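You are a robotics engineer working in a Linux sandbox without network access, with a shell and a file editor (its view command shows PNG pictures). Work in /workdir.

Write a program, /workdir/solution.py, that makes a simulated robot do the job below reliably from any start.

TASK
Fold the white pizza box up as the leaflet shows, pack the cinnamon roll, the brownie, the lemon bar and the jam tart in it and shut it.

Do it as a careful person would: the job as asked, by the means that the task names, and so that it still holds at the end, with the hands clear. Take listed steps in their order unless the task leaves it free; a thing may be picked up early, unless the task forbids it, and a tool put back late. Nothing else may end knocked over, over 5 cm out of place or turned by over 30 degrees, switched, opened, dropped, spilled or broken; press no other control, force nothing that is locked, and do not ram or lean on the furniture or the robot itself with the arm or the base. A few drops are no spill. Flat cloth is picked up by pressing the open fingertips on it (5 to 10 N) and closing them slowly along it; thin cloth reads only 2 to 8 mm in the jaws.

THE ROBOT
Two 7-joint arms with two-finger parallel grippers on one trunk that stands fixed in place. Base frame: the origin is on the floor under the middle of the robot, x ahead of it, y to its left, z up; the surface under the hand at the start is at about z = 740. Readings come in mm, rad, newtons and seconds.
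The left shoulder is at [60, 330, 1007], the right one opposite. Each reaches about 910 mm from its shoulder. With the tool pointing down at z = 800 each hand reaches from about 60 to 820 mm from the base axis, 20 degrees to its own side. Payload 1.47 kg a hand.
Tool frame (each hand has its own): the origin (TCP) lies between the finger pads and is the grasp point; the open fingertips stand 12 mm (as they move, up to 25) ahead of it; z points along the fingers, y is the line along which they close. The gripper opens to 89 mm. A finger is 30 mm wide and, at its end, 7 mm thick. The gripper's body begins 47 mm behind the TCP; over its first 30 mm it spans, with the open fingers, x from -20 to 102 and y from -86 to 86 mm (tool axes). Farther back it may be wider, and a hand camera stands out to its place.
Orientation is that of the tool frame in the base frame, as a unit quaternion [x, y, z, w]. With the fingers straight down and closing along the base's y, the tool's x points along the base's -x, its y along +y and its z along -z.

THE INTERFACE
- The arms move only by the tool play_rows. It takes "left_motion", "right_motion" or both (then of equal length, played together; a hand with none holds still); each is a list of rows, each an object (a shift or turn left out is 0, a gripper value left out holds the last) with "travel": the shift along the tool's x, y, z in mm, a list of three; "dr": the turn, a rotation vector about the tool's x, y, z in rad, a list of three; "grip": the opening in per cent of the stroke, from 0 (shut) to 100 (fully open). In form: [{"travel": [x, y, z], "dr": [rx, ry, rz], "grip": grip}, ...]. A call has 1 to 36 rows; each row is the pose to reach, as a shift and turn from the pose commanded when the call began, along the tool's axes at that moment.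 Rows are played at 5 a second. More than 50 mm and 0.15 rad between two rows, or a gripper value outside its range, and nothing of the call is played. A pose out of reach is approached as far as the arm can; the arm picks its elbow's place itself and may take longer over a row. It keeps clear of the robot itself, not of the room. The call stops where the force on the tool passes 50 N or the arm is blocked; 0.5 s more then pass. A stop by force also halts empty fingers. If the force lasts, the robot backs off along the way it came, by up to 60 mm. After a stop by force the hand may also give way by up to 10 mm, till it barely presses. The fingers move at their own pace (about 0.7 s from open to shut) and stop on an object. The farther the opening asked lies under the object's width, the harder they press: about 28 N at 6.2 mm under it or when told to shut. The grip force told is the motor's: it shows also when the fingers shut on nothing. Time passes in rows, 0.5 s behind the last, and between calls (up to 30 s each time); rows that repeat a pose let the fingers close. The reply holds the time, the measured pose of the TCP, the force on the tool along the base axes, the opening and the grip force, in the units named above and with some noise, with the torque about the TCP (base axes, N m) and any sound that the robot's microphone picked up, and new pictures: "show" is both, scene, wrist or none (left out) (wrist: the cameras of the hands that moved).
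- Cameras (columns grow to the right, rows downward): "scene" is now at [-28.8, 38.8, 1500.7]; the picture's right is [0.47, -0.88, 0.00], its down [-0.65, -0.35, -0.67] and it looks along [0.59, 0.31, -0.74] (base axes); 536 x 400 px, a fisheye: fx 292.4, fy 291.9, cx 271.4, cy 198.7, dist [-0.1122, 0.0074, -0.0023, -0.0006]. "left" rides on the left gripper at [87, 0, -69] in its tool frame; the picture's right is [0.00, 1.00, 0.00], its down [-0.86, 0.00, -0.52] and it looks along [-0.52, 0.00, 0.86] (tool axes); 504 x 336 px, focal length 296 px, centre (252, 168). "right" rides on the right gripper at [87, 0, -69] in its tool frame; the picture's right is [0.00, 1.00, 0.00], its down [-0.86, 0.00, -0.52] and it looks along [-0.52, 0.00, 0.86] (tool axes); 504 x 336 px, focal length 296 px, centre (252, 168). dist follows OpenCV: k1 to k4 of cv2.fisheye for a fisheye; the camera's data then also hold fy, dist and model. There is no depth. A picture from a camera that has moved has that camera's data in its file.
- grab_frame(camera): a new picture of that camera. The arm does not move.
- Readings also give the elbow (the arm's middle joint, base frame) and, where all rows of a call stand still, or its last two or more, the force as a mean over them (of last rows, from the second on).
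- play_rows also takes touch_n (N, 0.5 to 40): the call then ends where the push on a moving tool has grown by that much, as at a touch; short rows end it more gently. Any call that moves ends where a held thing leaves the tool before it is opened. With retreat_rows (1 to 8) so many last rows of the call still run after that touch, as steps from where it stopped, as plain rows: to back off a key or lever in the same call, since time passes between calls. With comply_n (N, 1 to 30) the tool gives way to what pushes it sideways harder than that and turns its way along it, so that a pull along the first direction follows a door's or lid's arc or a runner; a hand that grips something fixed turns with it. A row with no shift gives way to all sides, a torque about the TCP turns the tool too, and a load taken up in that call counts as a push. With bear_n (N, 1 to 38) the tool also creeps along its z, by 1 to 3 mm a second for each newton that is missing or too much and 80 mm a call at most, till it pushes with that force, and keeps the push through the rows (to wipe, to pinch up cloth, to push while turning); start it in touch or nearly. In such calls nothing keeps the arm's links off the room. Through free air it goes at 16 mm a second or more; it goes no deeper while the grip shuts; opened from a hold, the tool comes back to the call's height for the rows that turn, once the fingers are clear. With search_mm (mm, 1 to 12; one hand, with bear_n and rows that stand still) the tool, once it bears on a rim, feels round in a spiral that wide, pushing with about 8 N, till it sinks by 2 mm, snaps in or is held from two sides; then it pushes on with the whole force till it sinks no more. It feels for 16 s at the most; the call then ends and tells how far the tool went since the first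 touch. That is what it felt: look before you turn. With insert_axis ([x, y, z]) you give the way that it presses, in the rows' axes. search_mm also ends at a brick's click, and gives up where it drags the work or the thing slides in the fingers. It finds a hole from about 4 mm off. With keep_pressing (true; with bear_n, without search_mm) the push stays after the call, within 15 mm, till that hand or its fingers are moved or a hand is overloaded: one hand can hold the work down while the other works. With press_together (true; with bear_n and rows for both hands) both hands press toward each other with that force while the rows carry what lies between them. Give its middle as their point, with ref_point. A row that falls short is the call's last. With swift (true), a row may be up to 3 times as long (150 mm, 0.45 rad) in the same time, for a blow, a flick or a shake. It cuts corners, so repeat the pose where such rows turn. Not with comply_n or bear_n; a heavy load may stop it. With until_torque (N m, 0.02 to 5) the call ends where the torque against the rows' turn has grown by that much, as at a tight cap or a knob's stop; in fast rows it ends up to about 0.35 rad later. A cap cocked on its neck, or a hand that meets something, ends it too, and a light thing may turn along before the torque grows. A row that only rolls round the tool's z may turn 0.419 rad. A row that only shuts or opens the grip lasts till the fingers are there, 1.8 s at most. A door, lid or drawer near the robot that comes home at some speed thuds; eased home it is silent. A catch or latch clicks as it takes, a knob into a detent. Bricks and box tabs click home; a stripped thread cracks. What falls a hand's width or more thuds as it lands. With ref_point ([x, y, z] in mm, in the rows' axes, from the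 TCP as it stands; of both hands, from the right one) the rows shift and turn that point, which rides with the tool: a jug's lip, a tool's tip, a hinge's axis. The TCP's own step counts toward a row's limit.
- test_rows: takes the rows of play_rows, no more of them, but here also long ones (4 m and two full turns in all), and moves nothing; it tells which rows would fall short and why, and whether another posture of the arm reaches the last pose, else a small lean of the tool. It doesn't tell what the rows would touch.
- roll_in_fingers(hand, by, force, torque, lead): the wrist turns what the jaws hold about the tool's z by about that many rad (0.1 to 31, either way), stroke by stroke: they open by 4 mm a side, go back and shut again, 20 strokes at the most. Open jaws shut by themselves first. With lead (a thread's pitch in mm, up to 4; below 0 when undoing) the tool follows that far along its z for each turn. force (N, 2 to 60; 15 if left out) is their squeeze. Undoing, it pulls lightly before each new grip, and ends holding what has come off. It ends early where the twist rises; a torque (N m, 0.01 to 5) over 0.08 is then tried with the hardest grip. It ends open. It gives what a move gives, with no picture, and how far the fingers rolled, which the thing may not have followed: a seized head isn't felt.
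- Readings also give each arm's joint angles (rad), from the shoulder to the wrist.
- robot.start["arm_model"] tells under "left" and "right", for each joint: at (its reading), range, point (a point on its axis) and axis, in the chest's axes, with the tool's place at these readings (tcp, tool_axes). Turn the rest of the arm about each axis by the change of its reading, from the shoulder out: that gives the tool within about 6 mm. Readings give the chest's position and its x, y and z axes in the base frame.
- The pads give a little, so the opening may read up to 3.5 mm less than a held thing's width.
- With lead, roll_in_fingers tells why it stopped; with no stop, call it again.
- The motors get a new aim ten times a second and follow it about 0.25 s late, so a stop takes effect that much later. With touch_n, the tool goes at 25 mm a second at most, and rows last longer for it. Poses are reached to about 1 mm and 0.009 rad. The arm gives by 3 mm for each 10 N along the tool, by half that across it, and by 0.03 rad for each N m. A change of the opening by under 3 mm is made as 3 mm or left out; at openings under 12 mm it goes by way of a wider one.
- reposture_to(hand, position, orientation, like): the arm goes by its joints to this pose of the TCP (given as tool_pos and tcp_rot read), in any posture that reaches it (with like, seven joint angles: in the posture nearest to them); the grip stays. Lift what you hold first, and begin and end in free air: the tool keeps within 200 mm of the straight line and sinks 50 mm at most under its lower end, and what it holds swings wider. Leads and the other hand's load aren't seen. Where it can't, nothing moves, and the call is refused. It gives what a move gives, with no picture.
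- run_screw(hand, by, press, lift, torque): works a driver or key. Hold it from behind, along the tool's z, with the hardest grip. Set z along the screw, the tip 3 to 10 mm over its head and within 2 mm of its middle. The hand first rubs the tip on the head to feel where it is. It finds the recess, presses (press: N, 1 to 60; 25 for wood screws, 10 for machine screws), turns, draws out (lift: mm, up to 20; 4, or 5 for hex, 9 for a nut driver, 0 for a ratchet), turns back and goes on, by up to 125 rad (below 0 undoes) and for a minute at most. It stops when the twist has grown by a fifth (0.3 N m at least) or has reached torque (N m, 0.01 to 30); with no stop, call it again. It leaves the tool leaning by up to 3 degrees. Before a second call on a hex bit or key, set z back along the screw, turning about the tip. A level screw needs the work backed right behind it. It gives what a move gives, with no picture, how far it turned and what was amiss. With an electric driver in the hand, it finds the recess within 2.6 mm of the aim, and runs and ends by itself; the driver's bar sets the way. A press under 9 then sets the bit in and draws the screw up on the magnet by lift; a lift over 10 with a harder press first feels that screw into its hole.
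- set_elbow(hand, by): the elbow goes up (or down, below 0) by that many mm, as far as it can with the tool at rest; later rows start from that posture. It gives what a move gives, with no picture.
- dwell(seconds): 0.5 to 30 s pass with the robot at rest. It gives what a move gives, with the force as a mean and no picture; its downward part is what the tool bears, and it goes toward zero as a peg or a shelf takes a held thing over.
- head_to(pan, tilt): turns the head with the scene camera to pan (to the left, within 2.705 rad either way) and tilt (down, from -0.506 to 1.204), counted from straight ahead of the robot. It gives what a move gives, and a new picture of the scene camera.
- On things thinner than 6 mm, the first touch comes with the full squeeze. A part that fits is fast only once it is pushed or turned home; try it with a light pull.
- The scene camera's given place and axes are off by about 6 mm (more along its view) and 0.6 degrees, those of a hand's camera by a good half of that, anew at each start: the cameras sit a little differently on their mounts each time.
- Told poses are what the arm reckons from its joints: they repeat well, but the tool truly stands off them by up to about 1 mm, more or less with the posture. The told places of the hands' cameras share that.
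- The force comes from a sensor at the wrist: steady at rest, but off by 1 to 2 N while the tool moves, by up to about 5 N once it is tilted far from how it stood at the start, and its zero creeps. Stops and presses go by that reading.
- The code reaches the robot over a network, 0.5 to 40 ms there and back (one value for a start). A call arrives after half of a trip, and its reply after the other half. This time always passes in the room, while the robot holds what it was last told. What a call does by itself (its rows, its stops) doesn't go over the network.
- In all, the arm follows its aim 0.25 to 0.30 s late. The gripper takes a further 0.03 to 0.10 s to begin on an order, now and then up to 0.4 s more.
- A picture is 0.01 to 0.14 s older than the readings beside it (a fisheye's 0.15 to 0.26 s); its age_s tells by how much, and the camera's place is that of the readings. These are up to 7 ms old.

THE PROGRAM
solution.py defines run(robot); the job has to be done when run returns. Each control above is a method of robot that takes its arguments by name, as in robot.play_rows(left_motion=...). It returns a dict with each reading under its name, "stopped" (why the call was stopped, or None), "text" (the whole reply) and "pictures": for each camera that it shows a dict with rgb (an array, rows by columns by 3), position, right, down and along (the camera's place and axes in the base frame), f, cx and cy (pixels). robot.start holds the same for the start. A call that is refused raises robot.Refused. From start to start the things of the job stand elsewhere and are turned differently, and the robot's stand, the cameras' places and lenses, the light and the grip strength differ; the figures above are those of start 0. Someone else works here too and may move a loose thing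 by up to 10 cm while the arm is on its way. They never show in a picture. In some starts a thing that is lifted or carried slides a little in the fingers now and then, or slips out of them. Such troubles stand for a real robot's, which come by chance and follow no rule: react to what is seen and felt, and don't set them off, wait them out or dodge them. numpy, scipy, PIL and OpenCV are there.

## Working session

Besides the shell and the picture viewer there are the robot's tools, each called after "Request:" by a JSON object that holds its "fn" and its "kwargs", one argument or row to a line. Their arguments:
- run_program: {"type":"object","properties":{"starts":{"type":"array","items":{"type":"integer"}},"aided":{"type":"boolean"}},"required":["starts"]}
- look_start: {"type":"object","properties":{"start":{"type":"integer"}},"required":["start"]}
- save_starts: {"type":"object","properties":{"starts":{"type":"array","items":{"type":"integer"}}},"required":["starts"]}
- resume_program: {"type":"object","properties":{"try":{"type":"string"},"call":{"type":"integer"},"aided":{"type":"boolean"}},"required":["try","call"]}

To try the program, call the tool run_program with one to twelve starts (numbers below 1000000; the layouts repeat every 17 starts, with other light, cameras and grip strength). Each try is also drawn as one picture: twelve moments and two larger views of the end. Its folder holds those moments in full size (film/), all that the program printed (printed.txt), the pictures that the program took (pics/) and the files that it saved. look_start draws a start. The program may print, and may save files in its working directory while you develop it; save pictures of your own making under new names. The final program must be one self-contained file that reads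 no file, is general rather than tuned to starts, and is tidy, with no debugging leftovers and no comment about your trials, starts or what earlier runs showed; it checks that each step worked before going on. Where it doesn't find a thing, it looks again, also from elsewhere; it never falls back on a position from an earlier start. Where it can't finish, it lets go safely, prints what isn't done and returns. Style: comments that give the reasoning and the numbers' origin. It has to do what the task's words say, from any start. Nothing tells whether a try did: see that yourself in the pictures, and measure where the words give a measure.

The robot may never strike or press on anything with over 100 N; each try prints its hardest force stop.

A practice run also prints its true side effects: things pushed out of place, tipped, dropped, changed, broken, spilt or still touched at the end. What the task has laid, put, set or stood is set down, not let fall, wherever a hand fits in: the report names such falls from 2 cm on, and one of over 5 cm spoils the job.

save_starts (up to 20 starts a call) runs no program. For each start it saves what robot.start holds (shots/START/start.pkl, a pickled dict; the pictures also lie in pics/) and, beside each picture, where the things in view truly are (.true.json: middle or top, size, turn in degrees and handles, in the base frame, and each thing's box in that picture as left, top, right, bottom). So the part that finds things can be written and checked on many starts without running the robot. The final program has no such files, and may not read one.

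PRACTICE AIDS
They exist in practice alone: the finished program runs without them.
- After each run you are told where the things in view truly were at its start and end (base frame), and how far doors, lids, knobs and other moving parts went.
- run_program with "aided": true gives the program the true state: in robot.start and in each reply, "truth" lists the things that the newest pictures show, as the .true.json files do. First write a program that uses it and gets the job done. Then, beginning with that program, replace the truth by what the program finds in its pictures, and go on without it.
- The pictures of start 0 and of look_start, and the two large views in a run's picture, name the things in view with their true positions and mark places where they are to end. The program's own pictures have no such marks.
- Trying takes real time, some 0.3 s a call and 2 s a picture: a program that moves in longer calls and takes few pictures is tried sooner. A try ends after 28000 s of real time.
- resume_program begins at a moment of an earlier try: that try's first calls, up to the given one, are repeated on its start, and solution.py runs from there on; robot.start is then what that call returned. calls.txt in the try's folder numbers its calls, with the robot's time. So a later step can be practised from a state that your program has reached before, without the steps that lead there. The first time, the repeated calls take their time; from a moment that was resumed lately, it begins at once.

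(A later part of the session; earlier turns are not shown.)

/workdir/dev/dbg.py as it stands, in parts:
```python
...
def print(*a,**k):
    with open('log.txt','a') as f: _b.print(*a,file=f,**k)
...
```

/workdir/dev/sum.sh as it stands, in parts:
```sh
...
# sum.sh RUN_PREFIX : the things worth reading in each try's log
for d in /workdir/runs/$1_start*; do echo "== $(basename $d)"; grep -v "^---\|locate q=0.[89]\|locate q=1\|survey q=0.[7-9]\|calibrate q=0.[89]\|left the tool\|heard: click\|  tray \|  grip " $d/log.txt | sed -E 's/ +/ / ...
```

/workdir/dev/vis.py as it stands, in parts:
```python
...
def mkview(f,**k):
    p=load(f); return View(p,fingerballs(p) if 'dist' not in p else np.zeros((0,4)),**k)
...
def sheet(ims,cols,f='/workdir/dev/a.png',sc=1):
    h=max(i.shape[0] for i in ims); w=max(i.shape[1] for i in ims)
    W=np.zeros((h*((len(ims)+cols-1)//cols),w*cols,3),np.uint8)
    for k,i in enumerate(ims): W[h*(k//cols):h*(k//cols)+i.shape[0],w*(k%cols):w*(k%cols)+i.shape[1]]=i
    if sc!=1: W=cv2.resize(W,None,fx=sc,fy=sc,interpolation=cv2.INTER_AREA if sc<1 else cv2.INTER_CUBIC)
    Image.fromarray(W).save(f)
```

View /workdir/dev/a.png

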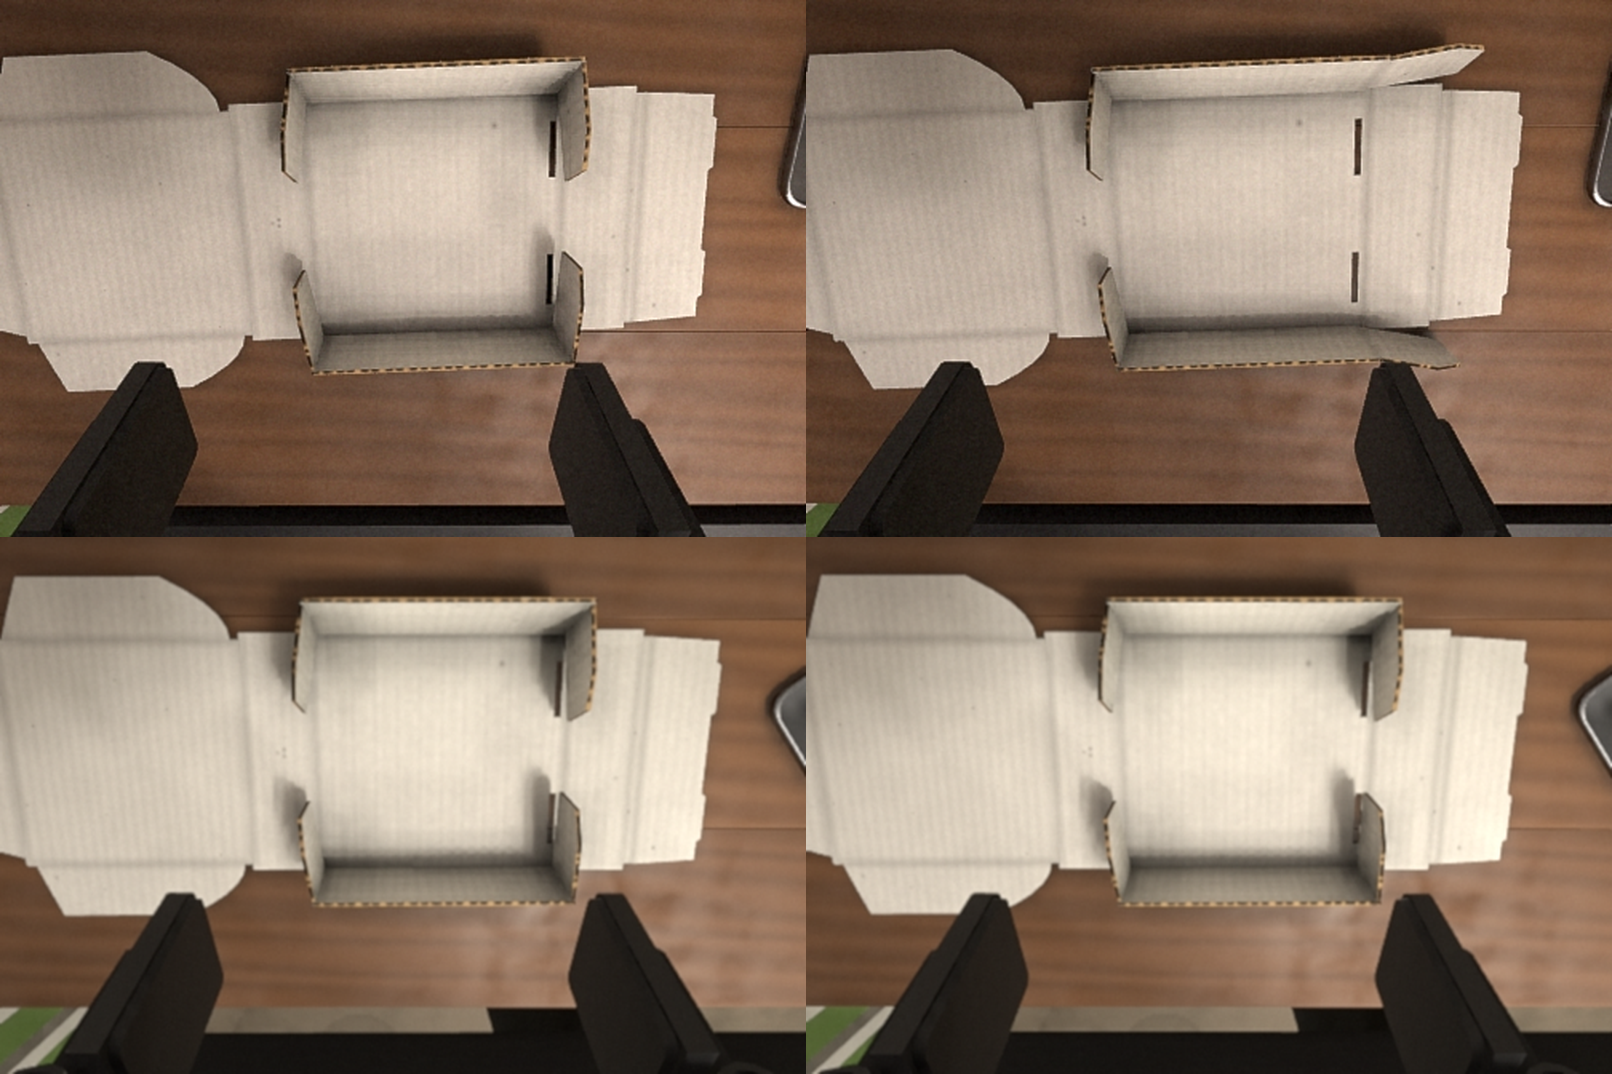

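```bash
cd /workdir && cat > dev/g1.py <<'E'
exec(open('/workdir/dev/vis.py').read())
ims=[]
for f in ['runs/059_start1/pics/197_left.png','runs/059_start1/pics/169_left.png','runs/059_start8/pics/245_left.png']:
    v=mkview(f)
    ratio=v.rgb[...,2]/v.rgb[...,0]
    col=lambda e:np.dstack([np.clip(-e,0,1),np.clip(e,0,1),0.3*(v.clear==0)])*255
    ims+= [v.lens['rgb'],col(np.clip(v.pale/0.11-1,-1,1)).astype(np.uint8),col(np.clip((ratio-0.84)/0.08,-1,1)).astype(np.uint8)]
    print(f,[ (np.round(v.rgb[y,x],2),round(float(ratio[y,x]),2)) for x,y in ((250,150),(250,222),(300,260),(390,222),(420,230),(250,25),(330,290))])
sheet(ims,3)
E
python3 dev/g1.py
```

```text
runs/059_start1/pics/197_left.png [(array([0.88, 0.87, 0.88], dtype=float32), 1.0), (array([0.6 , 0.58, 0.55], dtype=float32), 0.93), (array([0.55, 0.43, 0.36], dtype=float32), 0.65), (array([0.66, 0.55, 0.5 ], dtype=float32), 0.76), (array([0.68, 0.56, 0.51], dtype=float32), 0.74), (array([0.29, 0.22, 0.17], dtype=float32), 0.59), (array([0.62, 0.52, 0.48], dtype=float32), 0.78)]
runs/059_start1/pics/169_left.png [(array([0.88, 0.88, 0.89], dtype=float32), 1.01), (array([0.63, 0.61, 0.58], dtype=float32), 0.93), (array([0.54, 0.43, 0.36], dtype=float32), 0.66), (array([0.61, 0.59, 0.55], dtype=float32), 0.91), (array([0.67, 0.56, 0.5 ], dtype=float32), 0.74), (array([0.26, 0.2 , 0.16], dtype=float32), 0.6), (array([0.62, 0.51, 0.47], dtype=float32), 0.77)]
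runs/059_start8/pics/245_left.png [(array([0.96, 0.96, 0.96], dtype=float32), 0.99), (array([0.65, 0.63, 0.6 ], dtype=float32), 0.93), (array([0.69, 0.58, 0.53], dtype=float32), 0.78), (array([0.54, 0.43, 0.37], dtype=float32), 0.69), (array([0.6 , 0.48, 0.42], dtype=float32), 0.7), (array([0.31, 0.23, 0.19], dtype=float32), 0.62), (array([0.68, 0.57, 0.51], dtype=float32), 0.75)]
```

View /workdir/dev/a.png

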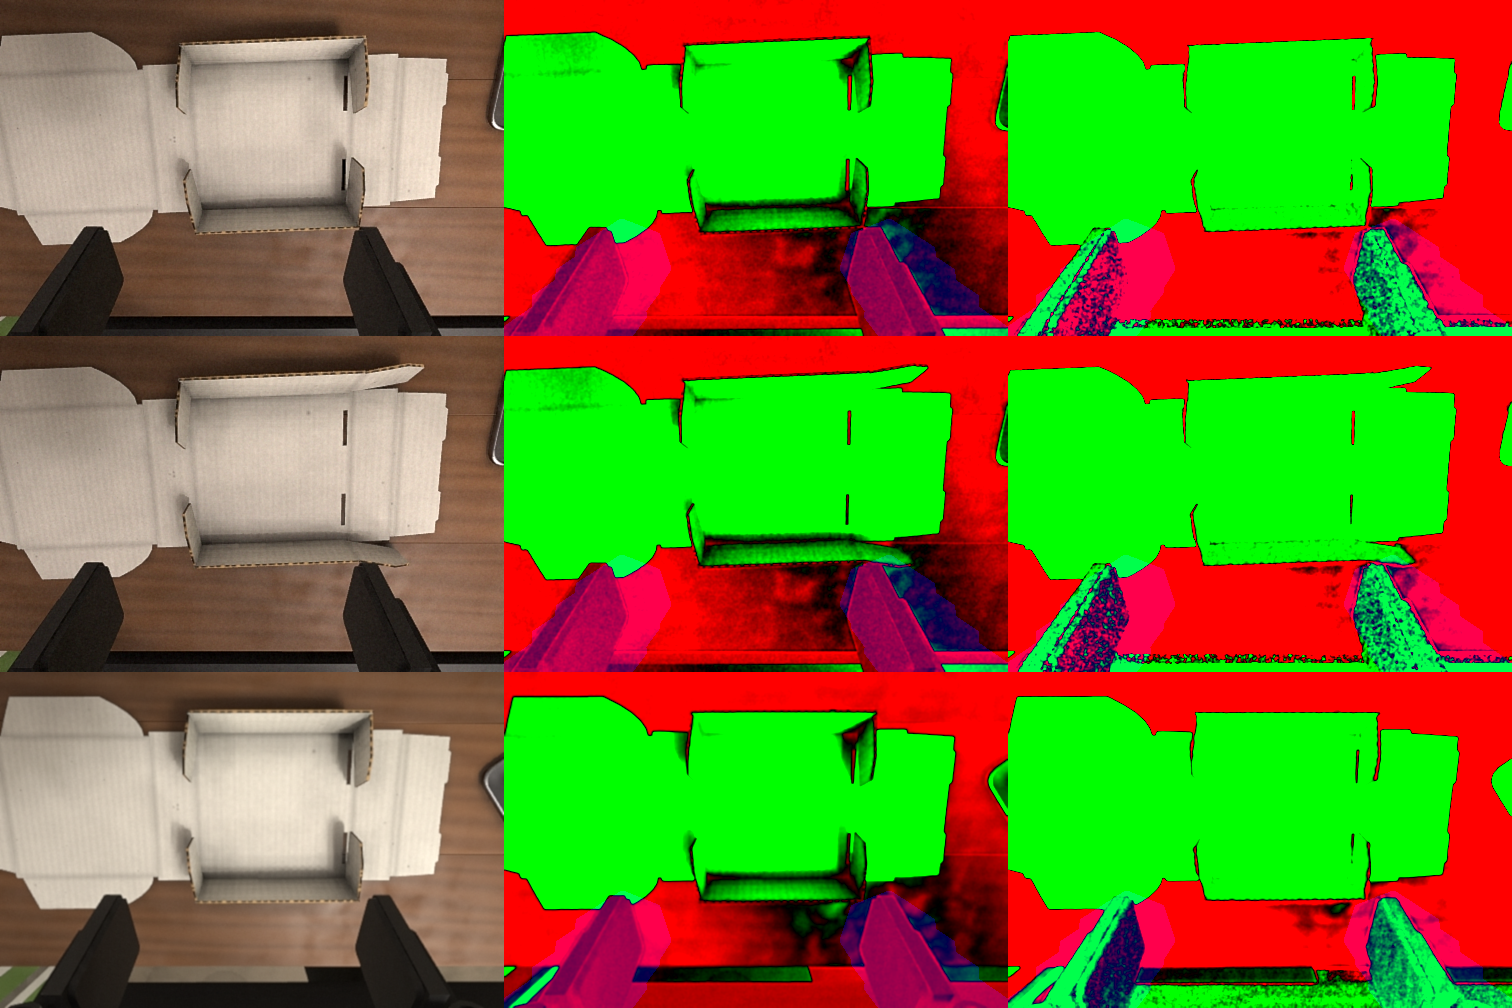

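```bash
cd /workdir && tail -12 runs/059_start3/log.txt | cut -c1-250; grep -n "done\|locate" runs/059_start3/calls.log | tail -8 | cut -c1-250; ls runs/059_start3/pics/*.png | tail -9; cat runs/059_start3/pics/$(ls runs/059_start3/pics | grep left.json | tail -1) | head -c 600; tail -3 runs/059_start3/calls.txt
```

```text
--- carry lemon bar t=757.1
  grip lemon bar ask 40.2 is 41.0 F 3.3 score 0.88 off [-0.5 -0.7]
  tray [('cin', 0.9, 32.0, -34.0), ('bro', 0.91, 35.0, 36.0), ('lem', 0.87, -32.0, 35.0)]
--- carry jam tart t=787.8
  grip jam tart ask 44.0 is 45.7 F 3.6 score 0.95 off [ 1.9 -1.8]
  tray [('cin', 0.9, 32.0, -34.0), ('bro', 0.9, 35.0, 37.0), ('lem', 0.89, -32.0, 36.0), ('jam', 0.94, -35.0, -32.0)]
--- Shutting the lid t=823.7
   !! 433 tuck_flap:1228 stopped in row 7 (left hand): the held thing left the tool; the commanded pose is now the measured one
     433 tuck_flap:1228 t=860 gap 62 l tip [-1.  47.  48.5] F [0.9 0.4 0.8] w 83.2 g 0 r tip [ -0.5 -96.4  53.7] F [ 0.1  0.1 -0.3] w 0.0 g 22 STOP stopped in row 7 (left hand): the held thing left the tool; 
[446 t=890] locate q=0.74 [432.6 172.2] -0.6 err [-0.9 -2.9] 0.2 fw=90 wt=90/86 iw=90 bw=83/87 l=96/93 f=60/86 ns=90/90 nfe=90 nbe=92/89 nw=89/91 fs=90/89 ffe=90 fbe=92/89 fw=93/90
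The box is folded, packed and shut.
[475 t=962] end bw=87 lbe=89 rbe=89 ([433.0, 170.0, 741.0], -1.0, 0)
362:[326 t=641] locate q=0.80 [435.1 184. ] -1.1 err [-0.6 -1.1] 0.4 fw=90 wt=90/89 iw=90 f=72/71 ns=90/89 nfe=90 nbe=81/84 nw=91/92 fs=90/92 ffe=90 fbe=73/78 fw=90/90
363:[326 t=641] locate q=0.81 [435.1 183.9] -1.1 err [-0.6 -1.2] 0.4 fw=90 wt=90/89 iw=90 f=72/71 ns=90/89 nfe=90 nbe=81/84 nw=91/92 fs=90/92 ffe=90 fbe=73/78 fw=90/90
385:[347 t=689] locate q=0.89 [435.  181.6] -0.9 err [-0.3 -3. ] 0.2 fw=90 wt=90/86 iw=90/93 bw=39/39 l=9/8 f=72/71 ns=90/90 nfe=90 nbe=81/86 nw=91/92 fs=90 ffe=90 fbe=72/84 fw=92/90
386:[347 t=689] locate q=0.89 [435.  181.6] -0.9 err [-0.3 -3. ] 0.2 fw=90 wt=90/86 iw=90/93 bw=39/39 l=9/8 f=72/71 ns=90/90 nfe=90 nbe=81/86 nw=91/92 fs=90 ffe=90 fbe=72/84 fw=92/90
487:[443 t=887] done q=0.79 [430.6 184.8] -0.4 err [-2.8  9.7] 0.4 fw=90 wt=90/86 iw=90 bw=98/87 l=95/93 f=88/86 ns=90/90 nfe=90 nbe=92/89 nw=89/91 fs=90/89 ffe=90 fbe=92/89 fw=93/90
491:[446 t=890] locate q=0.48 [430.6 171.6] -0.2 err [-2.8 -3.5] 0.6 fw=90 wt=90/86 iw=90 bw=51/87 l=35/93 f=60/86 ns=90/90 nfe=90 nbe=92/89 nw=89/91 fs=90/89 ffe=90 fbe=92/89 fw=92/90
492:[446 t=890] locate q=0.74 [432.6 172.2] -0.6 err [-0.9 -2.9] 0.2 fw=90 wt=90/86 iw=90 bw=83/87 l=96/93 f=60/86 ns=90/90 nfe=90 nbe=92/89 nw=89/91 fs=90/89 ffe=90 fbe=92/89 fw=93/90
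518:[471 t=953] done q=0.73 [432.2 167.5] -0.5 err [-1.  -2.7] 0.1 fw=90 wt=90/86 iw=90/93 bw=83/87 l=97/93 f=88/86 ns=90/90 nfe=90 nbe=92/89 nw=89/91 fs=90 ffe=90 fbe=91/89 fw=93/90
runs/059_start3/pics/492_right.png
runs/059_start3/pics/496_right.png
runs/059_start3/pics/500_right.png
runs/059_start3/pics/513_right.png
runs/059_start3/pics/543_left.png
runs/059_start3/pics/547_left.png
runs/059_start3/pics/574_left.png
runs/059_start3/pics/578_left.png
runs/059_start3/pics/580_scene.png
{"position": [282.1, 168.3, 982.0], "right": [-0.0009, 1.0, -0.0035], "down": [0.7296, 0.0031, 0.6839], "along": [0.6839, -0.002, -0.7296], "f": 296.1, "cx": 252.0, "cy": 168.0, "age_s": 0.02}523 959.1 s grab_frame
524 961.9 s reposture_to
525 961.9 s grab_frame
```

```bash
cd /workdir && awk '/t=39[0-9]|t=4[0-9][0-9]/' runs/059_start9/calls.log | sed -E 's/ +/ /g; s/\[ /[/g; s/ \]/]/g; s/ g [0-9]+//g; s/ q \[[^]]*\]//' | cut -c1-200 | head -60
```

```text
204 look:606 t=390 gap 455 
[204 t=390] locate q=0.90 [431.9 204.7] -3.2 err [0.9 -0.7] 0.1 fw=87/89 wt=95/87 iw=90/93 ns=89/89 nfe=80/90 nbe=84/84 fs=89/89 ffe=86/90 fbe=81/83
[204 t=390] locate q=0.91 [431.9 204.8] -3.2 err [0.9 -0.6] 0.1 fw=87/89 wt=95/87 iw=90/93 ns=89/89 nfe=86/90 nbe=84/84 fs=89/89 ffe=86/90 fbe=81/83
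205 slide:716 t=393 gap 530 l tip [0.1 316.9 141.8] F [0.4 -0.1 0.7] w 89.0 
206 slide:717 t=394 gap 530 l tip [0.1 315.7 60.2] F [0.1 0.2 0.3] w 0.0 
207 touch_down:755 t=398 gap 530 l tip [-0.4 317. 3.4] F [-0.2 0.4 1.1] w 0.0 STOP stopped in row 2 (left hand): the force on the tool changed 
208 slide:716 t=401 gap 149 r tip [-23.9 -42.8 130.6] F [-0.4 -0.2 -0.1] w 25.9 
209 slide:717 t=403 gap 186 r tip [-25.9 -41.2 59.4] F [-0.3 -0. -0.1] w 0.0 
210 touch_down:755 t=406 gap 192 r tip [-25.2 -41.7 3.] F [-0.7 -0.4 0.7] w 0.0 STOP stopped in row 2 (right hand): the force on the tool changed
211 slide:723 t=408 gap 192 l tip [0.2 317.3 3.1] F [-3.2 -2. 13.] w 0.0 r tip [-24.8 -41.3 2.7] F [-3.5 -5.8 13.4] w 0.0 
212 slide:725 t=413 gap 207 l tip [-12.7 245. 3.] F [1.2 6.7 13.5] w 0.0 r tip [-19.8 -111.8 2.7] F [-1.7 4.8 13.6] w 0.0 
213 slide:727 t=414 gap 215 l tip [-17.1 241.1 104.8] F [0.2 -0.2 0.] w 0.0 r tip [-19.6 -117.6 102.2] F [-0.3 -0.1 -0.2] w 0.0 
214 let_go:623 t=415 gap 215 r tip [-20.6 -117.6 109.6] F [-0.1 -0.3 -0.3] w 0.0 
215 let_go:623 t=416 gap 214 l tip [-16.6 240.4 110.1] F [0.2 -0.1 0.] w 0.0 
216 park:611 t=418 gap 510 r tip [-68.2 -609.7 257.7] F [-0.3 0.3 -0.1] w 0.0 
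217 look:604 t=419 gap 448 l tip [-19.7 -31.3 212.5] F [-0.1 0.4 0.2] w 0.0 
218 look:605 t=421 gap 435 l tip [-23.9 -31.8 224.2] F [-0. 0.2 0.3] w 89.0 
219 look:606 t=422 gap 435 
[219 t=422] locate q=0.81 [432.9 143.5] -0.7 err [0.7 -1.7] -0.1 fw=90/89 wt=90/87 iw=90/93 ns=90/89 nfe=90/90 nbe=82/84 fs=90/89 ffe=90/90 fbe=81/83
220 hold:765 t=424 gap 469 l tip [-127.7 284.6 131.9] F [0.2 -0.1 0.] w 89.0 
221 hold:766 t=425 gap 468 l tip [-126.3 284.6 119.7] F [-0.1 -0. 0.1] w 35.5 
222 hold:765 t=427 gap 134 r tip [17.6 164.4 110.3] F [-0.5 -0.1 0.5] w 0.0 
223 hold:766 t=428 gap 133 r tip [17.9 164.2 110.3] F [-0.3 -0.1 0.4] w 0.0 
224 hold:767 t=429 gap 142 r tip [18.2 163.9 59.9] F [-0.3 -0.2 0.8] w 0.0 
225 touch_down:755 t=432 gap 156 r tip [17.5 163.3 7.2] F [-0.9 -0.3 1.2] w 0.0 STOP stopped in row 2 (right hand): the force on the tool changed
226 hold:772 t=434 gap 154 r tip [17.8 163.7 4.8] F [2.7 0.7 24.7] w 0.0 
227 hold:774 t=436 gap 154 r tip [17.7 163.7 4.7] F [2.5 0.5 24.6] w 0.0 
[227 t=436] hold q=1.00 [435. 144.2] -0.9 err [0.7 -0.9] -0.3 fw=90 wt=90 iw=90/93 ns=90/89 nfe=90 nbe=82/84 fs=90/92 ffe=90 fbe=81/81
228 lift_edge:823 t=437 gap 73 l tip [-105.7 225. 4.4] F [0.1 0. 0.1] w 35.5 r tip [15.2 163.1 4.7] F [2. 0.4 24.8] w 0.0 
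229 lift_edge:824 t=439 gap 68 l tip [-99.5 224.7 3.] F [-1.6 0.8 2.5] w 35.8 r tip [15.2 163.1 4.6] F [2.5 0.6 24.3] w 0.0 
230 lift_edge:826 t=441 gap 66 l tip [-96.7 225. 2.7] F [-11.8 3.4 5.6] w 38.1 r tip [15.8 162.8 4.6] F [2.6 0.1 24.4] w 0.0 
231 lift_edge:831 t=443 gap 55 l tip [-72. 224.7 24.] F [-0.1 0.1 0.2] w 35.5 r tip [17.5 161.8 4.5] F [3.8 0.4 24.4] w 0.0 
232 lift_edge:834 t=445 gap 71 l tip [-96.4 226. 24.5] F [-0.1 0.2 0.4] w 35.5 r tip [17.4 161.8 4.5] F [3.6 0.5 24.3] w 0.0 
233 lift_edge:823 t=446 gap 75 l tip [-105.4 224. 3.3] F [-0. 0.1 0.5] w 35.5 r tip [17.3 161.8 4.5] F [3.7 -0.2 24.5] w 0.0 
234 lift_edge:824 t=447 gap 72 l tip [-100. 225.9 2.7] F [0.3 0.4 0.5] w 35.5 r tip [17.2 161.8 4.5] F [3.4 0.2 24.4] w 0.0 
235 lift_edge:826 t=449 gap 65 l tip [-93.3 225.2 2.4] F [-12. 3.8 5.] w 38.1 r tip [17.3 161.7 4.5] F [3.7 0.2 24.1] w 0.0 
236 lift_edge:831 t=452 gap 54 l tip [-68.1 225.8 24.8] F [-0.1 0.3 0.2] w 35.5 r tip [18. 161.4 4.4] F [4.4 0.3 24.2] w 0.0 
237 lift_edge:834 t=453 gap 70 l tip [-93.3 224.8 24.5] F [-0.1 0.3 0.1] w 35.5 r tip [18. 161.4 4.4] F [4.4 0.2 24.2] w 0.0 
238 lift_edge:823 t=454 gap 76 l tip [-104.8 225.2 4.1] F [-0. 0.2 0.3] w 35.5 r tip [17.9 161.4 4.4] F [4.6 0.3 23.9] w 0.0 
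239 lift_edge:824 t=455 gap 73 l tip [-101.3 225.1 2.6] F [-3. 0.4 5.2] w 35.8 r tip [17.8 161.4 4.4] F [4.2 0.1 24.2] w 0.0 
240 lift_edge:826 t=457 gap 64 l tip [-91.8 225.2 2.6] F [-11.5 2.9 5.6] w 38.1 r tip [17.8 161.4 4.4] F [4.4 0.2 24.] w 0.0 
241 lift_edge:831 t=459 gap 53 l tip [-67.2 225. 24.6] F [-0.2 0.1 0.] w 35.5 r tip [18.7 161.2 4.4] F [4.9 -0. 24.3] w 0.0 
242 lift_edge:834 t=460 gap 69 l tip [-93.1 224.7 24.2] F [-0.2 0.5 -0.1] w 35.5 r tip [18.6 161.2 4.4] F [4.2 -0.6 25.] w 0.0 
243 let_go:623 t=462 gap 88 l tip [-93.2 224.4 110.] F [-0. 0.5 0.1] w 35.5 r tip [18.5 161.1 4.4] F [5. 0.2 24.] w 0.0 
244 let_go:618 t=462 gap 89 r tip [18.9 163.6 5.] F [-3.2 -4.2 14.9] w 0.0 
245 let_go:623 t=464 gap 68 r tip [11.7 160.3 85.8] F [-0.1 -0.2 0.1] w 0.0 
246 park:611 t=466 gap 475 r tip [-96.8 -545.4 257.5] F [0. -0.2 0.] w 0.0 
247 look:604 t=468 gap 530 l tip [-18.7 170.5 212.8] F [-0.5 0.2 0.1] w 35.5 
248 look:605 t=470 gap 530 l tip [-23.5 170.3 224.1] F [-0.3 0.5 0.1] w 89.0 
249 look:606 t=471 gap 530 
[249 t=471] locate q=0.79 [434.8 144.3] -2.5 err [0.4 -0.1] -0.1 fw=90 wt=90/86 iw=90 ns=90/89 nfe=90 nbe=83/84 fs=90/92 ffe=90 fbe=81/79
[249 t=471] locate q=0.80 [434.8 144.3] -2.5 err [0.4 -0.1] -0.1 fw=90 wt=90/86 iw=90 ns=90/89 nfe=90 nbe=83/84 nw=1/0 fs=90/92 ffe=90 fbe=81/79
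250 hold:765 t=473 gap 459 l tip [-127.5 285.2 132.2] F [-0.1 0.1 0.1] w 89.0 
251 hold:766 t=474 gap 459 l tip [-126. 285.2 120.1] F [-0. 0.2 0.3] w 35.5 
252 hold:765 t=477 gap 135 r tip [18.4 163.4 110.7] F [-0.2 -0.2 0.3] w 0.0 
253 hold:766 t=479 gap 133 r tip [18.2 164.3 109.6] F [0. -0.2 0.4] w 0.0 
254 hold:767 t=480 gap 143 r tip [17.4 164.1 61.4] F [0. -0.2 1.] w 0.0 
255 touch_down:755 t=483 gap 156 r tip [18.3 163.7 11.5] F [-0.4 -0.1 0.2] w 0.0 STOP stopped in row 2 (right hand): the force on the tool changed
256 hold:772 t=485 gap 154 r tip [16.8 163.2 5.9] F [2.4 2. 24.3] w 0.0 
257 hold:774 t=486 gap 153 r tip [16.8 163.1 5.8] F [2.3 1.8 24.3] w 0.0 
```

```bash
cd /workdir && f(){ sed -E 's/ +/ /g; s/\[ /[/g; s/ \]/]/g; s/ g [0-9]+//g; s/ q \[[^]]*\]//; s/STOP stopped in//' | cut -c1-170; }; for s in 3 5; do echo == $s; t0=$(grep "near wing" runs/059_start$s/log.txt | head -1 | sed 's/.*t=//; s/\..*//'); awk -v a=$t0 '{match($0,/t=[0-9]+/); t=substr($0,RSTART+2,RLENGTH-2)+0; if(t>a && t<a+125) print}' runs/059_start$s/calls.log | grep "lift_edge\|act:\|hold q\|locate q" | f | head -34; done
```

```text
== 3
[221 t=434] locate q=0.89 [429.3 181.3] -0.3 err [-1.1 -1.3] 0.1 fw=88/89 wt=95/89 iw=90/90 ns=89/89 nfe=89/90 nbe=82/85 fs=89/89 ffe=90/90 fbe=74/82
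[221 t=434] locate q=0.91 [429.3 181.3] -0.3 err [-1.1 -1.3] 0.1 fw=88/89 wt=95/89 iw=90/90 ns=89/89 nfe=89/90 nbe=82/85 fs=89/89 ffe=90/90 fbe=74/82
[229 t=449] hold q=0.99 [431.3 181.3] -0.2 err [-0. -1.1] 0.2 fw=90 wt=90 iw=90/90 ns=90/89 nfe=90 nbe=82/85 fs=90/92 ffe=90 fbe=74/82
230 lift_edge:823 t=450 gap 73 l tip [-104.5 225.2 3.8] F [0.1 -0.1 -0.1] w 36.0 r tip [15.4 163.7 4.2] F [2.1 1.1 24.1] w 0.0 
231 lift_edge:824 t=452 gap 69 l tip [-101.2 224.6 2.4] F [-2. 0.2 3.9] w 36.4 r tip [15.4 163.7 4.2] F [2. 0.9 24.2] w 0.0 
232 lift_edge:826 t=454 gap 63 l tip [-95.4 224.6 2.3] F [-11.5 3.8 4.2] w 38.2 r tip [15.5 163.6 4.2] F [2.5 0.9 24.] w 0.0 
233 lift_edge:831 t=456 gap 57 l tip [-76.5 225.1 25.6] F [-0.1 -0.2 -0.3] w 36.0 r tip [17.8 162.9 4.2] F [4. 0.7 23.6] w 0.0 
234 lift_edge:834 t=457 gap 73 l tip [-101.4 224.8 25.] F [-0.1 0.1 -0.5] w 36.0 r tip [17.7 162.9 4.2] F [3.7 0.6 23.9] w 0.0 
235 lift_edge:823 t=458 gap 74 l tip [-105.9 225.2 4.] F [0.2 -0.2 -0.4] w 36.0 r tip [17.6 162.8 4.2] F [3.6 0.4 23.9] w 0.0 
236 lift_edge:824 t=460 gap 69 l tip [-100.9 224.9 2.4] F [-2. -0.1 3.2] w 36.4 r tip [17.6 162.8 4.2] F [3.6 0.4 23.8] w 0.0 
237 lift_edge:826 t=462 gap 63 l tip [-91.6 225. 2.1] F [-12.9 2.7 5.3] w 38.5 r tip [17.6 162.8 4.2] F [3.9 0.4 23.7] w 0.0 
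238 lift_edge:831 t=464 gap 60 l tip [-84. 224.6 23.7] F [-11. 3. 0.3] w 38.2 r tip [18.5 162.4 4.1] F [4.5 0.1 23.7] w 0.0 
239 lift_edge:834 t=465 gap 76 l tip [-101.4 225.1 26.4] F [0.2 0.3 -0.7] w 36.0 r tip [18.4 162.4 4.1] F [5. 0.5 23.3] w 0.0 
240 act:857 t=467 gap 90 l tip [-105.5 224.8 8.9] F [-0.1 -0.4 -0.6] w 36.0 r tip [18.2 162.4 4.1] F [3.1 -1. 24.3] w 0.0 
241 act:858 t=468 gap 80 l tip [-91.8 225. 15.] F [-0.5 0.1 -0.1] w 36.0 r tip [18.2 162.4 4.1] F [3. -1.1 24.6] w 0.0 
242 act:861 t=470 gap 54 l tip [-38.7 225.5 19.] F [0. -0.2 0.] w 23.8 r tip [17.9 162.3 4.] F [2.9 -1.2 24.3] w 0.0 
243 act:863 t=478 gap 53 r tip [18. 162.5 4.1] F [2.7 -1.2 24.5] w 0.0 
244 act:867 t=481 gap 95 l tip [-88.2 244.6 90.4] F [0. -0.3 -0.1] w 35.6 r tip [18. 162.5 4.1] F [2.6 -1.2 24.4] w 0.0 
[251 t=491] locate q=0.64 [433.3 181.2] -0.8 err [-0.3 -1.1] 0.2 fw=90 wt=90/89 iw=90 ns=90/89 nfe=90 nbe=82/84 nw=90/12 fs=90/92 ffe=90 fbe=74/81
[251 t=491] locate q=0.79 [433.3 181.2] -0.8 err [-0.3 -1.1] 0.2 fw=90 wt=90/89 iw=90 ns=90/89 nfe=90 nbe=82/84 nw=13/12 fs=90/92 ffe=90 fbe=74/81
[259 t=506] hold q=1.00 [433.8 181.1] -0.8 err [0.1 -1.2] 0.2 fw=90 wt=90 iw=90/90 ns=90/89 nfe=90 nbe=82/84 nw=11/12 fs=90/92 ffe=90 fbe=74/79
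260 lift_edge:823 t=508 gap 74 l tip [-105.2 224.8 3.3] F [-0.1 -0.2 0.3] w 36.0 r tip [17.3 163.4 4.8] F [2.4 0.3 24.7] w 0.0 
261 lift_edge:824 t=510 gap 70 l tip [-101.2 224.8 2.5] F [-2. -0.2 3.9] w 36.4 r tip [17.2 163.5 4.8] F [2.9 1.1 23.9] w 0.0 
262 lift_edge:826 t=511 gap 63 l tip [-94.4 225. 2.3] F [-12.1 3.3 5.] w 38.2 r tip [17.3 163.4 4.7] F [2.8 0.6 24.1] w 0.0 
263 lift_edge:831 t=514 gap 61 l tip [-83.1 225.3 23.5] F [-9.2 4. 1.3] w 37.4 r tip [18.6 163.2 4.5] F [3.5 -0.1 24.6] w 0.0 
264 lift_edge:834 t=515 gap 74 l tip [-102.5 224.3 24.7] F [0. 0. -0.1] w 36.0 r tip [18.6 163.2 4.5] F [3.2 -0.2 24.8] w 0.0 
265 act:857 t=516 gap 91 l tip [-104.3 225.9 9.] F [-0.2 0.5 -0.1] w 36.0 r tip [18.5 163.2 4.5] F [2.8 -0.3 25.] w 0.0 
266 act:858 t=518 gap 81 l tip [-91.8 225.4 14.4] F [-1.3 0.2 -0.6] w 36.4 r tip [18.5 163.2 4.5] F [3. -0.1 24.8] w 0.0 
267 act:861 t=520 gap 54 l tip [-37.1 225. 20.5] F [-1.3 -1.4 4.3] w 24.5 r tip [18.6 163.2 4.5] F [2.8 -0.5 25.1] w 0.0 
268 act:863 t=528 gap 54 l tip [-37.3 225.1 20.8] F [-0.2 -1.6 3.1] w 24.5 r tip [18.5 163.2 4.4] F [2.9 0. 24.7] w 0.0 
269 act:867 t=530 gap 96 l tip [-88.8 244.9 91.6] F [0.8 -0.4 -0.3] w 36.4 r tip [18.4 163.4 4.5] F [3. 0. 24.9] w 0.0 
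[276 t=540] locate q=0.78 [433.6 180.8] -1.4 err [-0.4 -1.1] -0.1 fw=90 wt=90/89 iw=90 ns=90/89 nfe=90 nbe=81/84 nw=90/92 fs=90/92 ffe=90 fbe=74/78
[276 t=540] locate q=0.78 [433.6 180.8] -1.4 err [-0.4 -1.1] -0.1 fw=90 wt=90/89 iw=90 ns=90/89 nfe=90 nbe=81/84 nw=90/92 fs=90/92 ffe=90 fbe=74/78
[284 t=555] hold q=0.97 [435.6 181.6] -1.2 err [0.6 -2.3] 0.2 fw=90 wt=90 iw=90/90 ns=90/89 nfe=90 nbe=81/84 nw=92/92 fs=90/92 ffe=90 fbe=74/78
== 5
[217 t=430] locate q=0.94 [435.8 210.3] -0.2 err [-0.6 -1.3] 0.1 fw=87/89 wt=95/88 iw=90/91 ns=90/89 nfe=90/90 nbe=81/84 fs=89/89 ffe=96/90 fbe=78/82
[217 t=430] locate q=0.93 [435.8 210.2] -0.2 err [-0.6 -1.4] 0.1 fw=88/89 wt=95/88 iw=90/91 ns=90/89 nfe=90/90 nbe=80/84 fs=89/89 ffe=96/90 fbe=78/82
[231 t=461] locate q=0.81 [435.7 144.1] -0.1 err [0.1 -1.3] 0.2 fw=90/89 wt=90/88 iw=90/91 ns=90/89 nfe=90/90 nbe=79/84 fs=90/89 ffe=90/90 fbe=78/82
[239 t=475] hold q=1.00 [436.7 143.8] -0.1 err [0.2 -1.3] 0.1 fw=90 wt=90 iw=90/91 ns=90/89 nfe=90 nbe=79/84 fs=90/92 ffe=90 fbe=78/80
240 lift_edge:823 t=476 gap 74 l tip [-105.5 224.4 3.3] F [0.4 -0.1 -0.2] w 36.5 r tip [16.8 164.9 4.9] F [1.3 0.8 25.3] w 0.0 
241 lift_edge:824 t=478 gap 70 l tip [-100. 225.6 3.1] F [0.5 -0.2 0.2] w 36.5 r tip [16.8 164.9 4.9] F [1.3 0.6 25.2] w 0.0 
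242 lift_edge:826 t=480 gap 64 l tip [-94.5 225.8 2.5] F [-11.4 2.4 3.2] w 38.7 r tip [17.5 164.6 4.9] F [2.3 1. 24.5] w 0.0 
243 lift_edge:831 t=482 gap 58 l tip [-76.7 224.8 26.5] F [0.5 -0.3 0.] w 36.5 r tip [19.2 163.5 4.8] F [3.5 0.3 24.7] w 0.0 
244 lift_edge:834 t=483 gap 76 l tip [-102.1 224.8 26.5] F [0.6 -0.3 0.] w 36.5 r tip [19.2 163.5 4.7] F [3.3 0.1 25.] w 0.0 
245 lift_edge:823 t=484 gap 75 l tip [-105.2 225.1 4.4] F [0.5 -0.4 0.2] w 36.5 r tip [19. 163.5 4.7] F [3. -0.4 24.9] w 0.0 
246 lift_edge:824 t=486 gap 71 l tip [-100. 225.1 2.9] F [-0.6 -0.5 3.] w 36.8 r tip [19. 163.5 4.7] F [2.8 -0.4 25.1] w 0.0 
247 lift_edge:826 t=488 gap 63 l tip [-91.2 224.7 2.5] F [-11.9 2.6 5.2] w 38.7 r tip [19. 163.5 4.7] F [3.3 0. 24.6] w 0.0 
248 lift_edge:831 t=490 gap 59 l tip [-81.6 225.6 24.2] F [-11.2 3.6 2.5] w 38.7 r tip [19.7 163.4 4.7] F [3.8 -0.1 24.6] w 0.0 
249 lift_edge:834 t=491 gap 74 l tip [-100. 224.3 26.3] F [0.6 -0.1 0.2] w 36.5 r tip [19.5 163.3 4.7] F [3.9 -0.1 24.6] w 0.0 
250 act:857 t=494 gap 89 l tip [-104.8 225.3 9.2] F [0.5 -0.6 0.] w 36.5 r tip [19. 163.3 4.7] F [1.8 -1.8 25.] w 0.0 
251 act:858 t=495 gap 81 l tip [-92.9 225.3 14.5] F [0.3 -0.1 0.2] w 36.5 r tip [19. 163.3 4.7] F [2.5 -0.8 24.3] w 0.0 
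252 act:861 t=498 gap 55 l tip [-37.8 225.3 19.6] F [0.5 0.3 0.1] w 22.7 r tip [20.3 162.8 4.6] F [3.4 -1.5 23.9] w 0.0 
253 act:863 t=505 gap 55 r tip [20.1 162.8 4.5] F [3.2 -1.4 24.1] w 0.0 
254 act:867 t=507 gap 97 l tip [-88.8 244.8 91.7] F [0.5 0.2 -0.1] w 35.8 r tip [20. 162.9 4.5] F [3.2 -1.4 24.2] w 0.0 
[261 t=518] locate q=0.63 [438.2 143.8] -1.6 err [0.6 -0.8] 0.1 fw=90 wt=90/88 iw=90 ns=90/89 nfe=90 nbe=79/84 nw=90/15 fs=90/92 ffe=90 fbe=78/80
[261 t=518] locate q=0.77 [438.1 143.9] -1.6 err [0.5 -0.7] 0.1 fw=90 wt=90/88 iw=90 ns=90/89 nfe=90 nbe=79/84 nw=14/15 fs=90/92 ffe=90 fbe=78/80
[269 t=534] hold q=1.00 [438.6 143.8] -1.6 err [0.5 -0.9] 0.2 fw=90 wt=90 iw=90/91 ns=90/89 nfe=90 nbe=79/84 nw=14/15 fs=90/92 ffe=90 fbe=78/78
270 lift_edge:823 t=536 gap 74 l tip [-105.3 224.7 3.9] F [0.7 0.5 0.] w 35.8 r tip [17.5 163.8 5.3] F [2.8 1.3 24.5] w 0.0 
271 lift_edge:824 t=537 gap 70 l tip [-99.7 225.4 2.8] F [0.3 0.2 0.1] w 35.5 r tip [17.5 163.8 5.3] F [2.7 1.3 24.4] w 0.0 
272 lift_edge:826 t=539 gap 66 l tip [-92.9 226. 2.4] F [-10.9 3. 3.] w 38.1 r tip [18.8 163. 5.] F [2.8 0.9 24.1] w 0.0 
273 lift_edge:831 t=542 gap 59 l tip [-80.3 225.1 24.7] F [-8.3 4. 2.3] w 37.1 r tip [19. 162.7 5.] F [2.6 0.4 23.8] w 0.0 
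274 lift_edge:834 t=543 gap 74 l tip [-100.3 224. 26.] F [0.1 0.1 0.4] w 35.5 r tip [18.9 162.7 5.] F [2.7 0.6 24.1] w 0.0 
275 act:857 t=544 gap 91 l tip [-105.2 225.1 9.6] F [0.7 0. 0.2] w 35.5 r tip [18.7 162.6 5.] F [2.4 -0. 24.7] w 0.0 
276 act:858 t=545 gap 85 l tip [-98. 224.3 8.3] F [-0.5 1. 2.5] w 35.8 r tip [18.7 162.6 5.] F [2. -0.1 24.5] w 0.0  row 2 (left hand): the force on the tool changed 
```

```bash
cd /workdir && cat dev/gaps.py; python3 - <<'E'
import re,glob
for d in sorted(glob.glob('/workdir/runs/059_start*')):
    marks=[(float(l.split('t=')[1]),l[4:].split(' t=')[0]) for l in open(d+'/log.txt') if l.startswith('---')]
    res={}
    for l in open(d+'/calls.log'):
        m=re.match(r'\d+ (\w+):\d+ t=(\d+) gap (-?\d+)',l)
        if not m: continue
        t=int(m[2]); w=[n for a,n in marks if a<t]
        if not w: continue
        k=(w[-1].replace('Folding the ',''),'L' if m[1]=='lift_edge' else '')
        res[k]=min(res.get(k,999),int(m[3]))
    print(d[-7:],' '.join(f"{a[:9]}{':'+b if b else ''}={v}" for (a,b),v in res.items() if 'carry' not in a))
E
```

```text
import pickle,glob,sys
for f in sorted(glob.glob('/workdir/parts/*.py')): exec(open(f).read())
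src=open('/workdir/dev/dbg.py').read(); exec(src[src.index('def balls'):src.index('def take')])
np.set_printoptions(precision=0, suppress=True, linewidth=170)
st=pickle.load(open('/workdir/shots/4/start.pkl','rb')); A={h:Arm(st,h) for h in (LEFT,RIGHT)}
def G(l,r,sl=-.3,sr=-.3):
    ql,qr=A[LEFT].posture(l,sl),A[RIGHT].posture(r,sr)
    if ql is None or qr is None: return -99,0,0
    return gap(balls(A[LEFT],ql,l[2]),balls(A[RIGHT],qr,r[2]))
for xy in ((430,150),(480,145),(410,190)):
    B=Frame(*xy,TABLE,0); wing=lambda a,s=80: B.pose((76,*lid_point(a,0,s,19)),90,0,(0,52-a))
    print(xy)
    for v,lean,sr in ((-42,-20,-.3),(-42,-30,-.3),(-50,-30,-.3),(-42,-30,-.7),(-50,-36,-.7)):
        g=G(wing(96),B.pose((-81.4,v,20),90,0,(0,lean)),-.3,sr); print('  raise',v,lean,sr,round(g[0]),B.local(g[1]),B.local(g[2]))
    pad=Folding.pad(B.sub(-76.5,225,180),90); r=30
    for sp,le in (((20,180),(12,-28)),((15,165),(5,-32)),((20,162),(5,-32))):
        print('  wing',sp,le,[round(G(p,B.pose((*sp,0),180,0,le),-.3,-.7)[0]) for p in (pad(45,1,6),pad(0,31,19,0,-3,34),pad(-26,17,15,0,-14,24))])
_start1 near side=51 near side:L=75 far side=36 far side:L=35 back ears=60 front ear=53
_start2 near side=50 near side:L=76 far side=37 far side:L=35 back ears=63 front ear=53 Creasing =62 Locking t=23 near wing=54 near wing:L=52 far wing=39 far wing:L=33 flap=37 flap:L=54 Raising t=29 Shutting =13
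_start3 near side=49 near side:L=63 far side=39 far side:L=37 back ears=63 front ear=52 Creasing =66 Locking t=22 near wing=53 near wing:L=57 far wing=39 far wing:L=34 flap=38 flap:L=56 Raising t=25 Shutting =12
_start4 near side=50 near side:L=74 far side=39 far side:L=37 back ears=62 front ear=55 Creasing =64 Locking t=24 near wing=62 near wing:L=49
_start5 near side=50 near side:L=73 far side=37 far side:L=35 back ears=61 front ear=53 Creasing =64 Locking t=23 near wing=53 near wing:L=58 far wing=41 far wing:L=32 flap=37 flap:L=56 Raising t=23 Shutting =13
_start6 near side=49 near side:L=63 far side=37 far side:L=34 back ears=60 front ear=55 Creasing =65 Locking t=23 near wing=68 near wing:L=48
_start8 near side=51 near side:L=76 far side=39 far side:L=37 back ears=61 front ear=56
_start9 near side=48 near side:L=72 far side=38 far side:L=37 back ears=63 front ear=54 Creasing =68 Locking t=23 near wing=59 near wing:L=50
```

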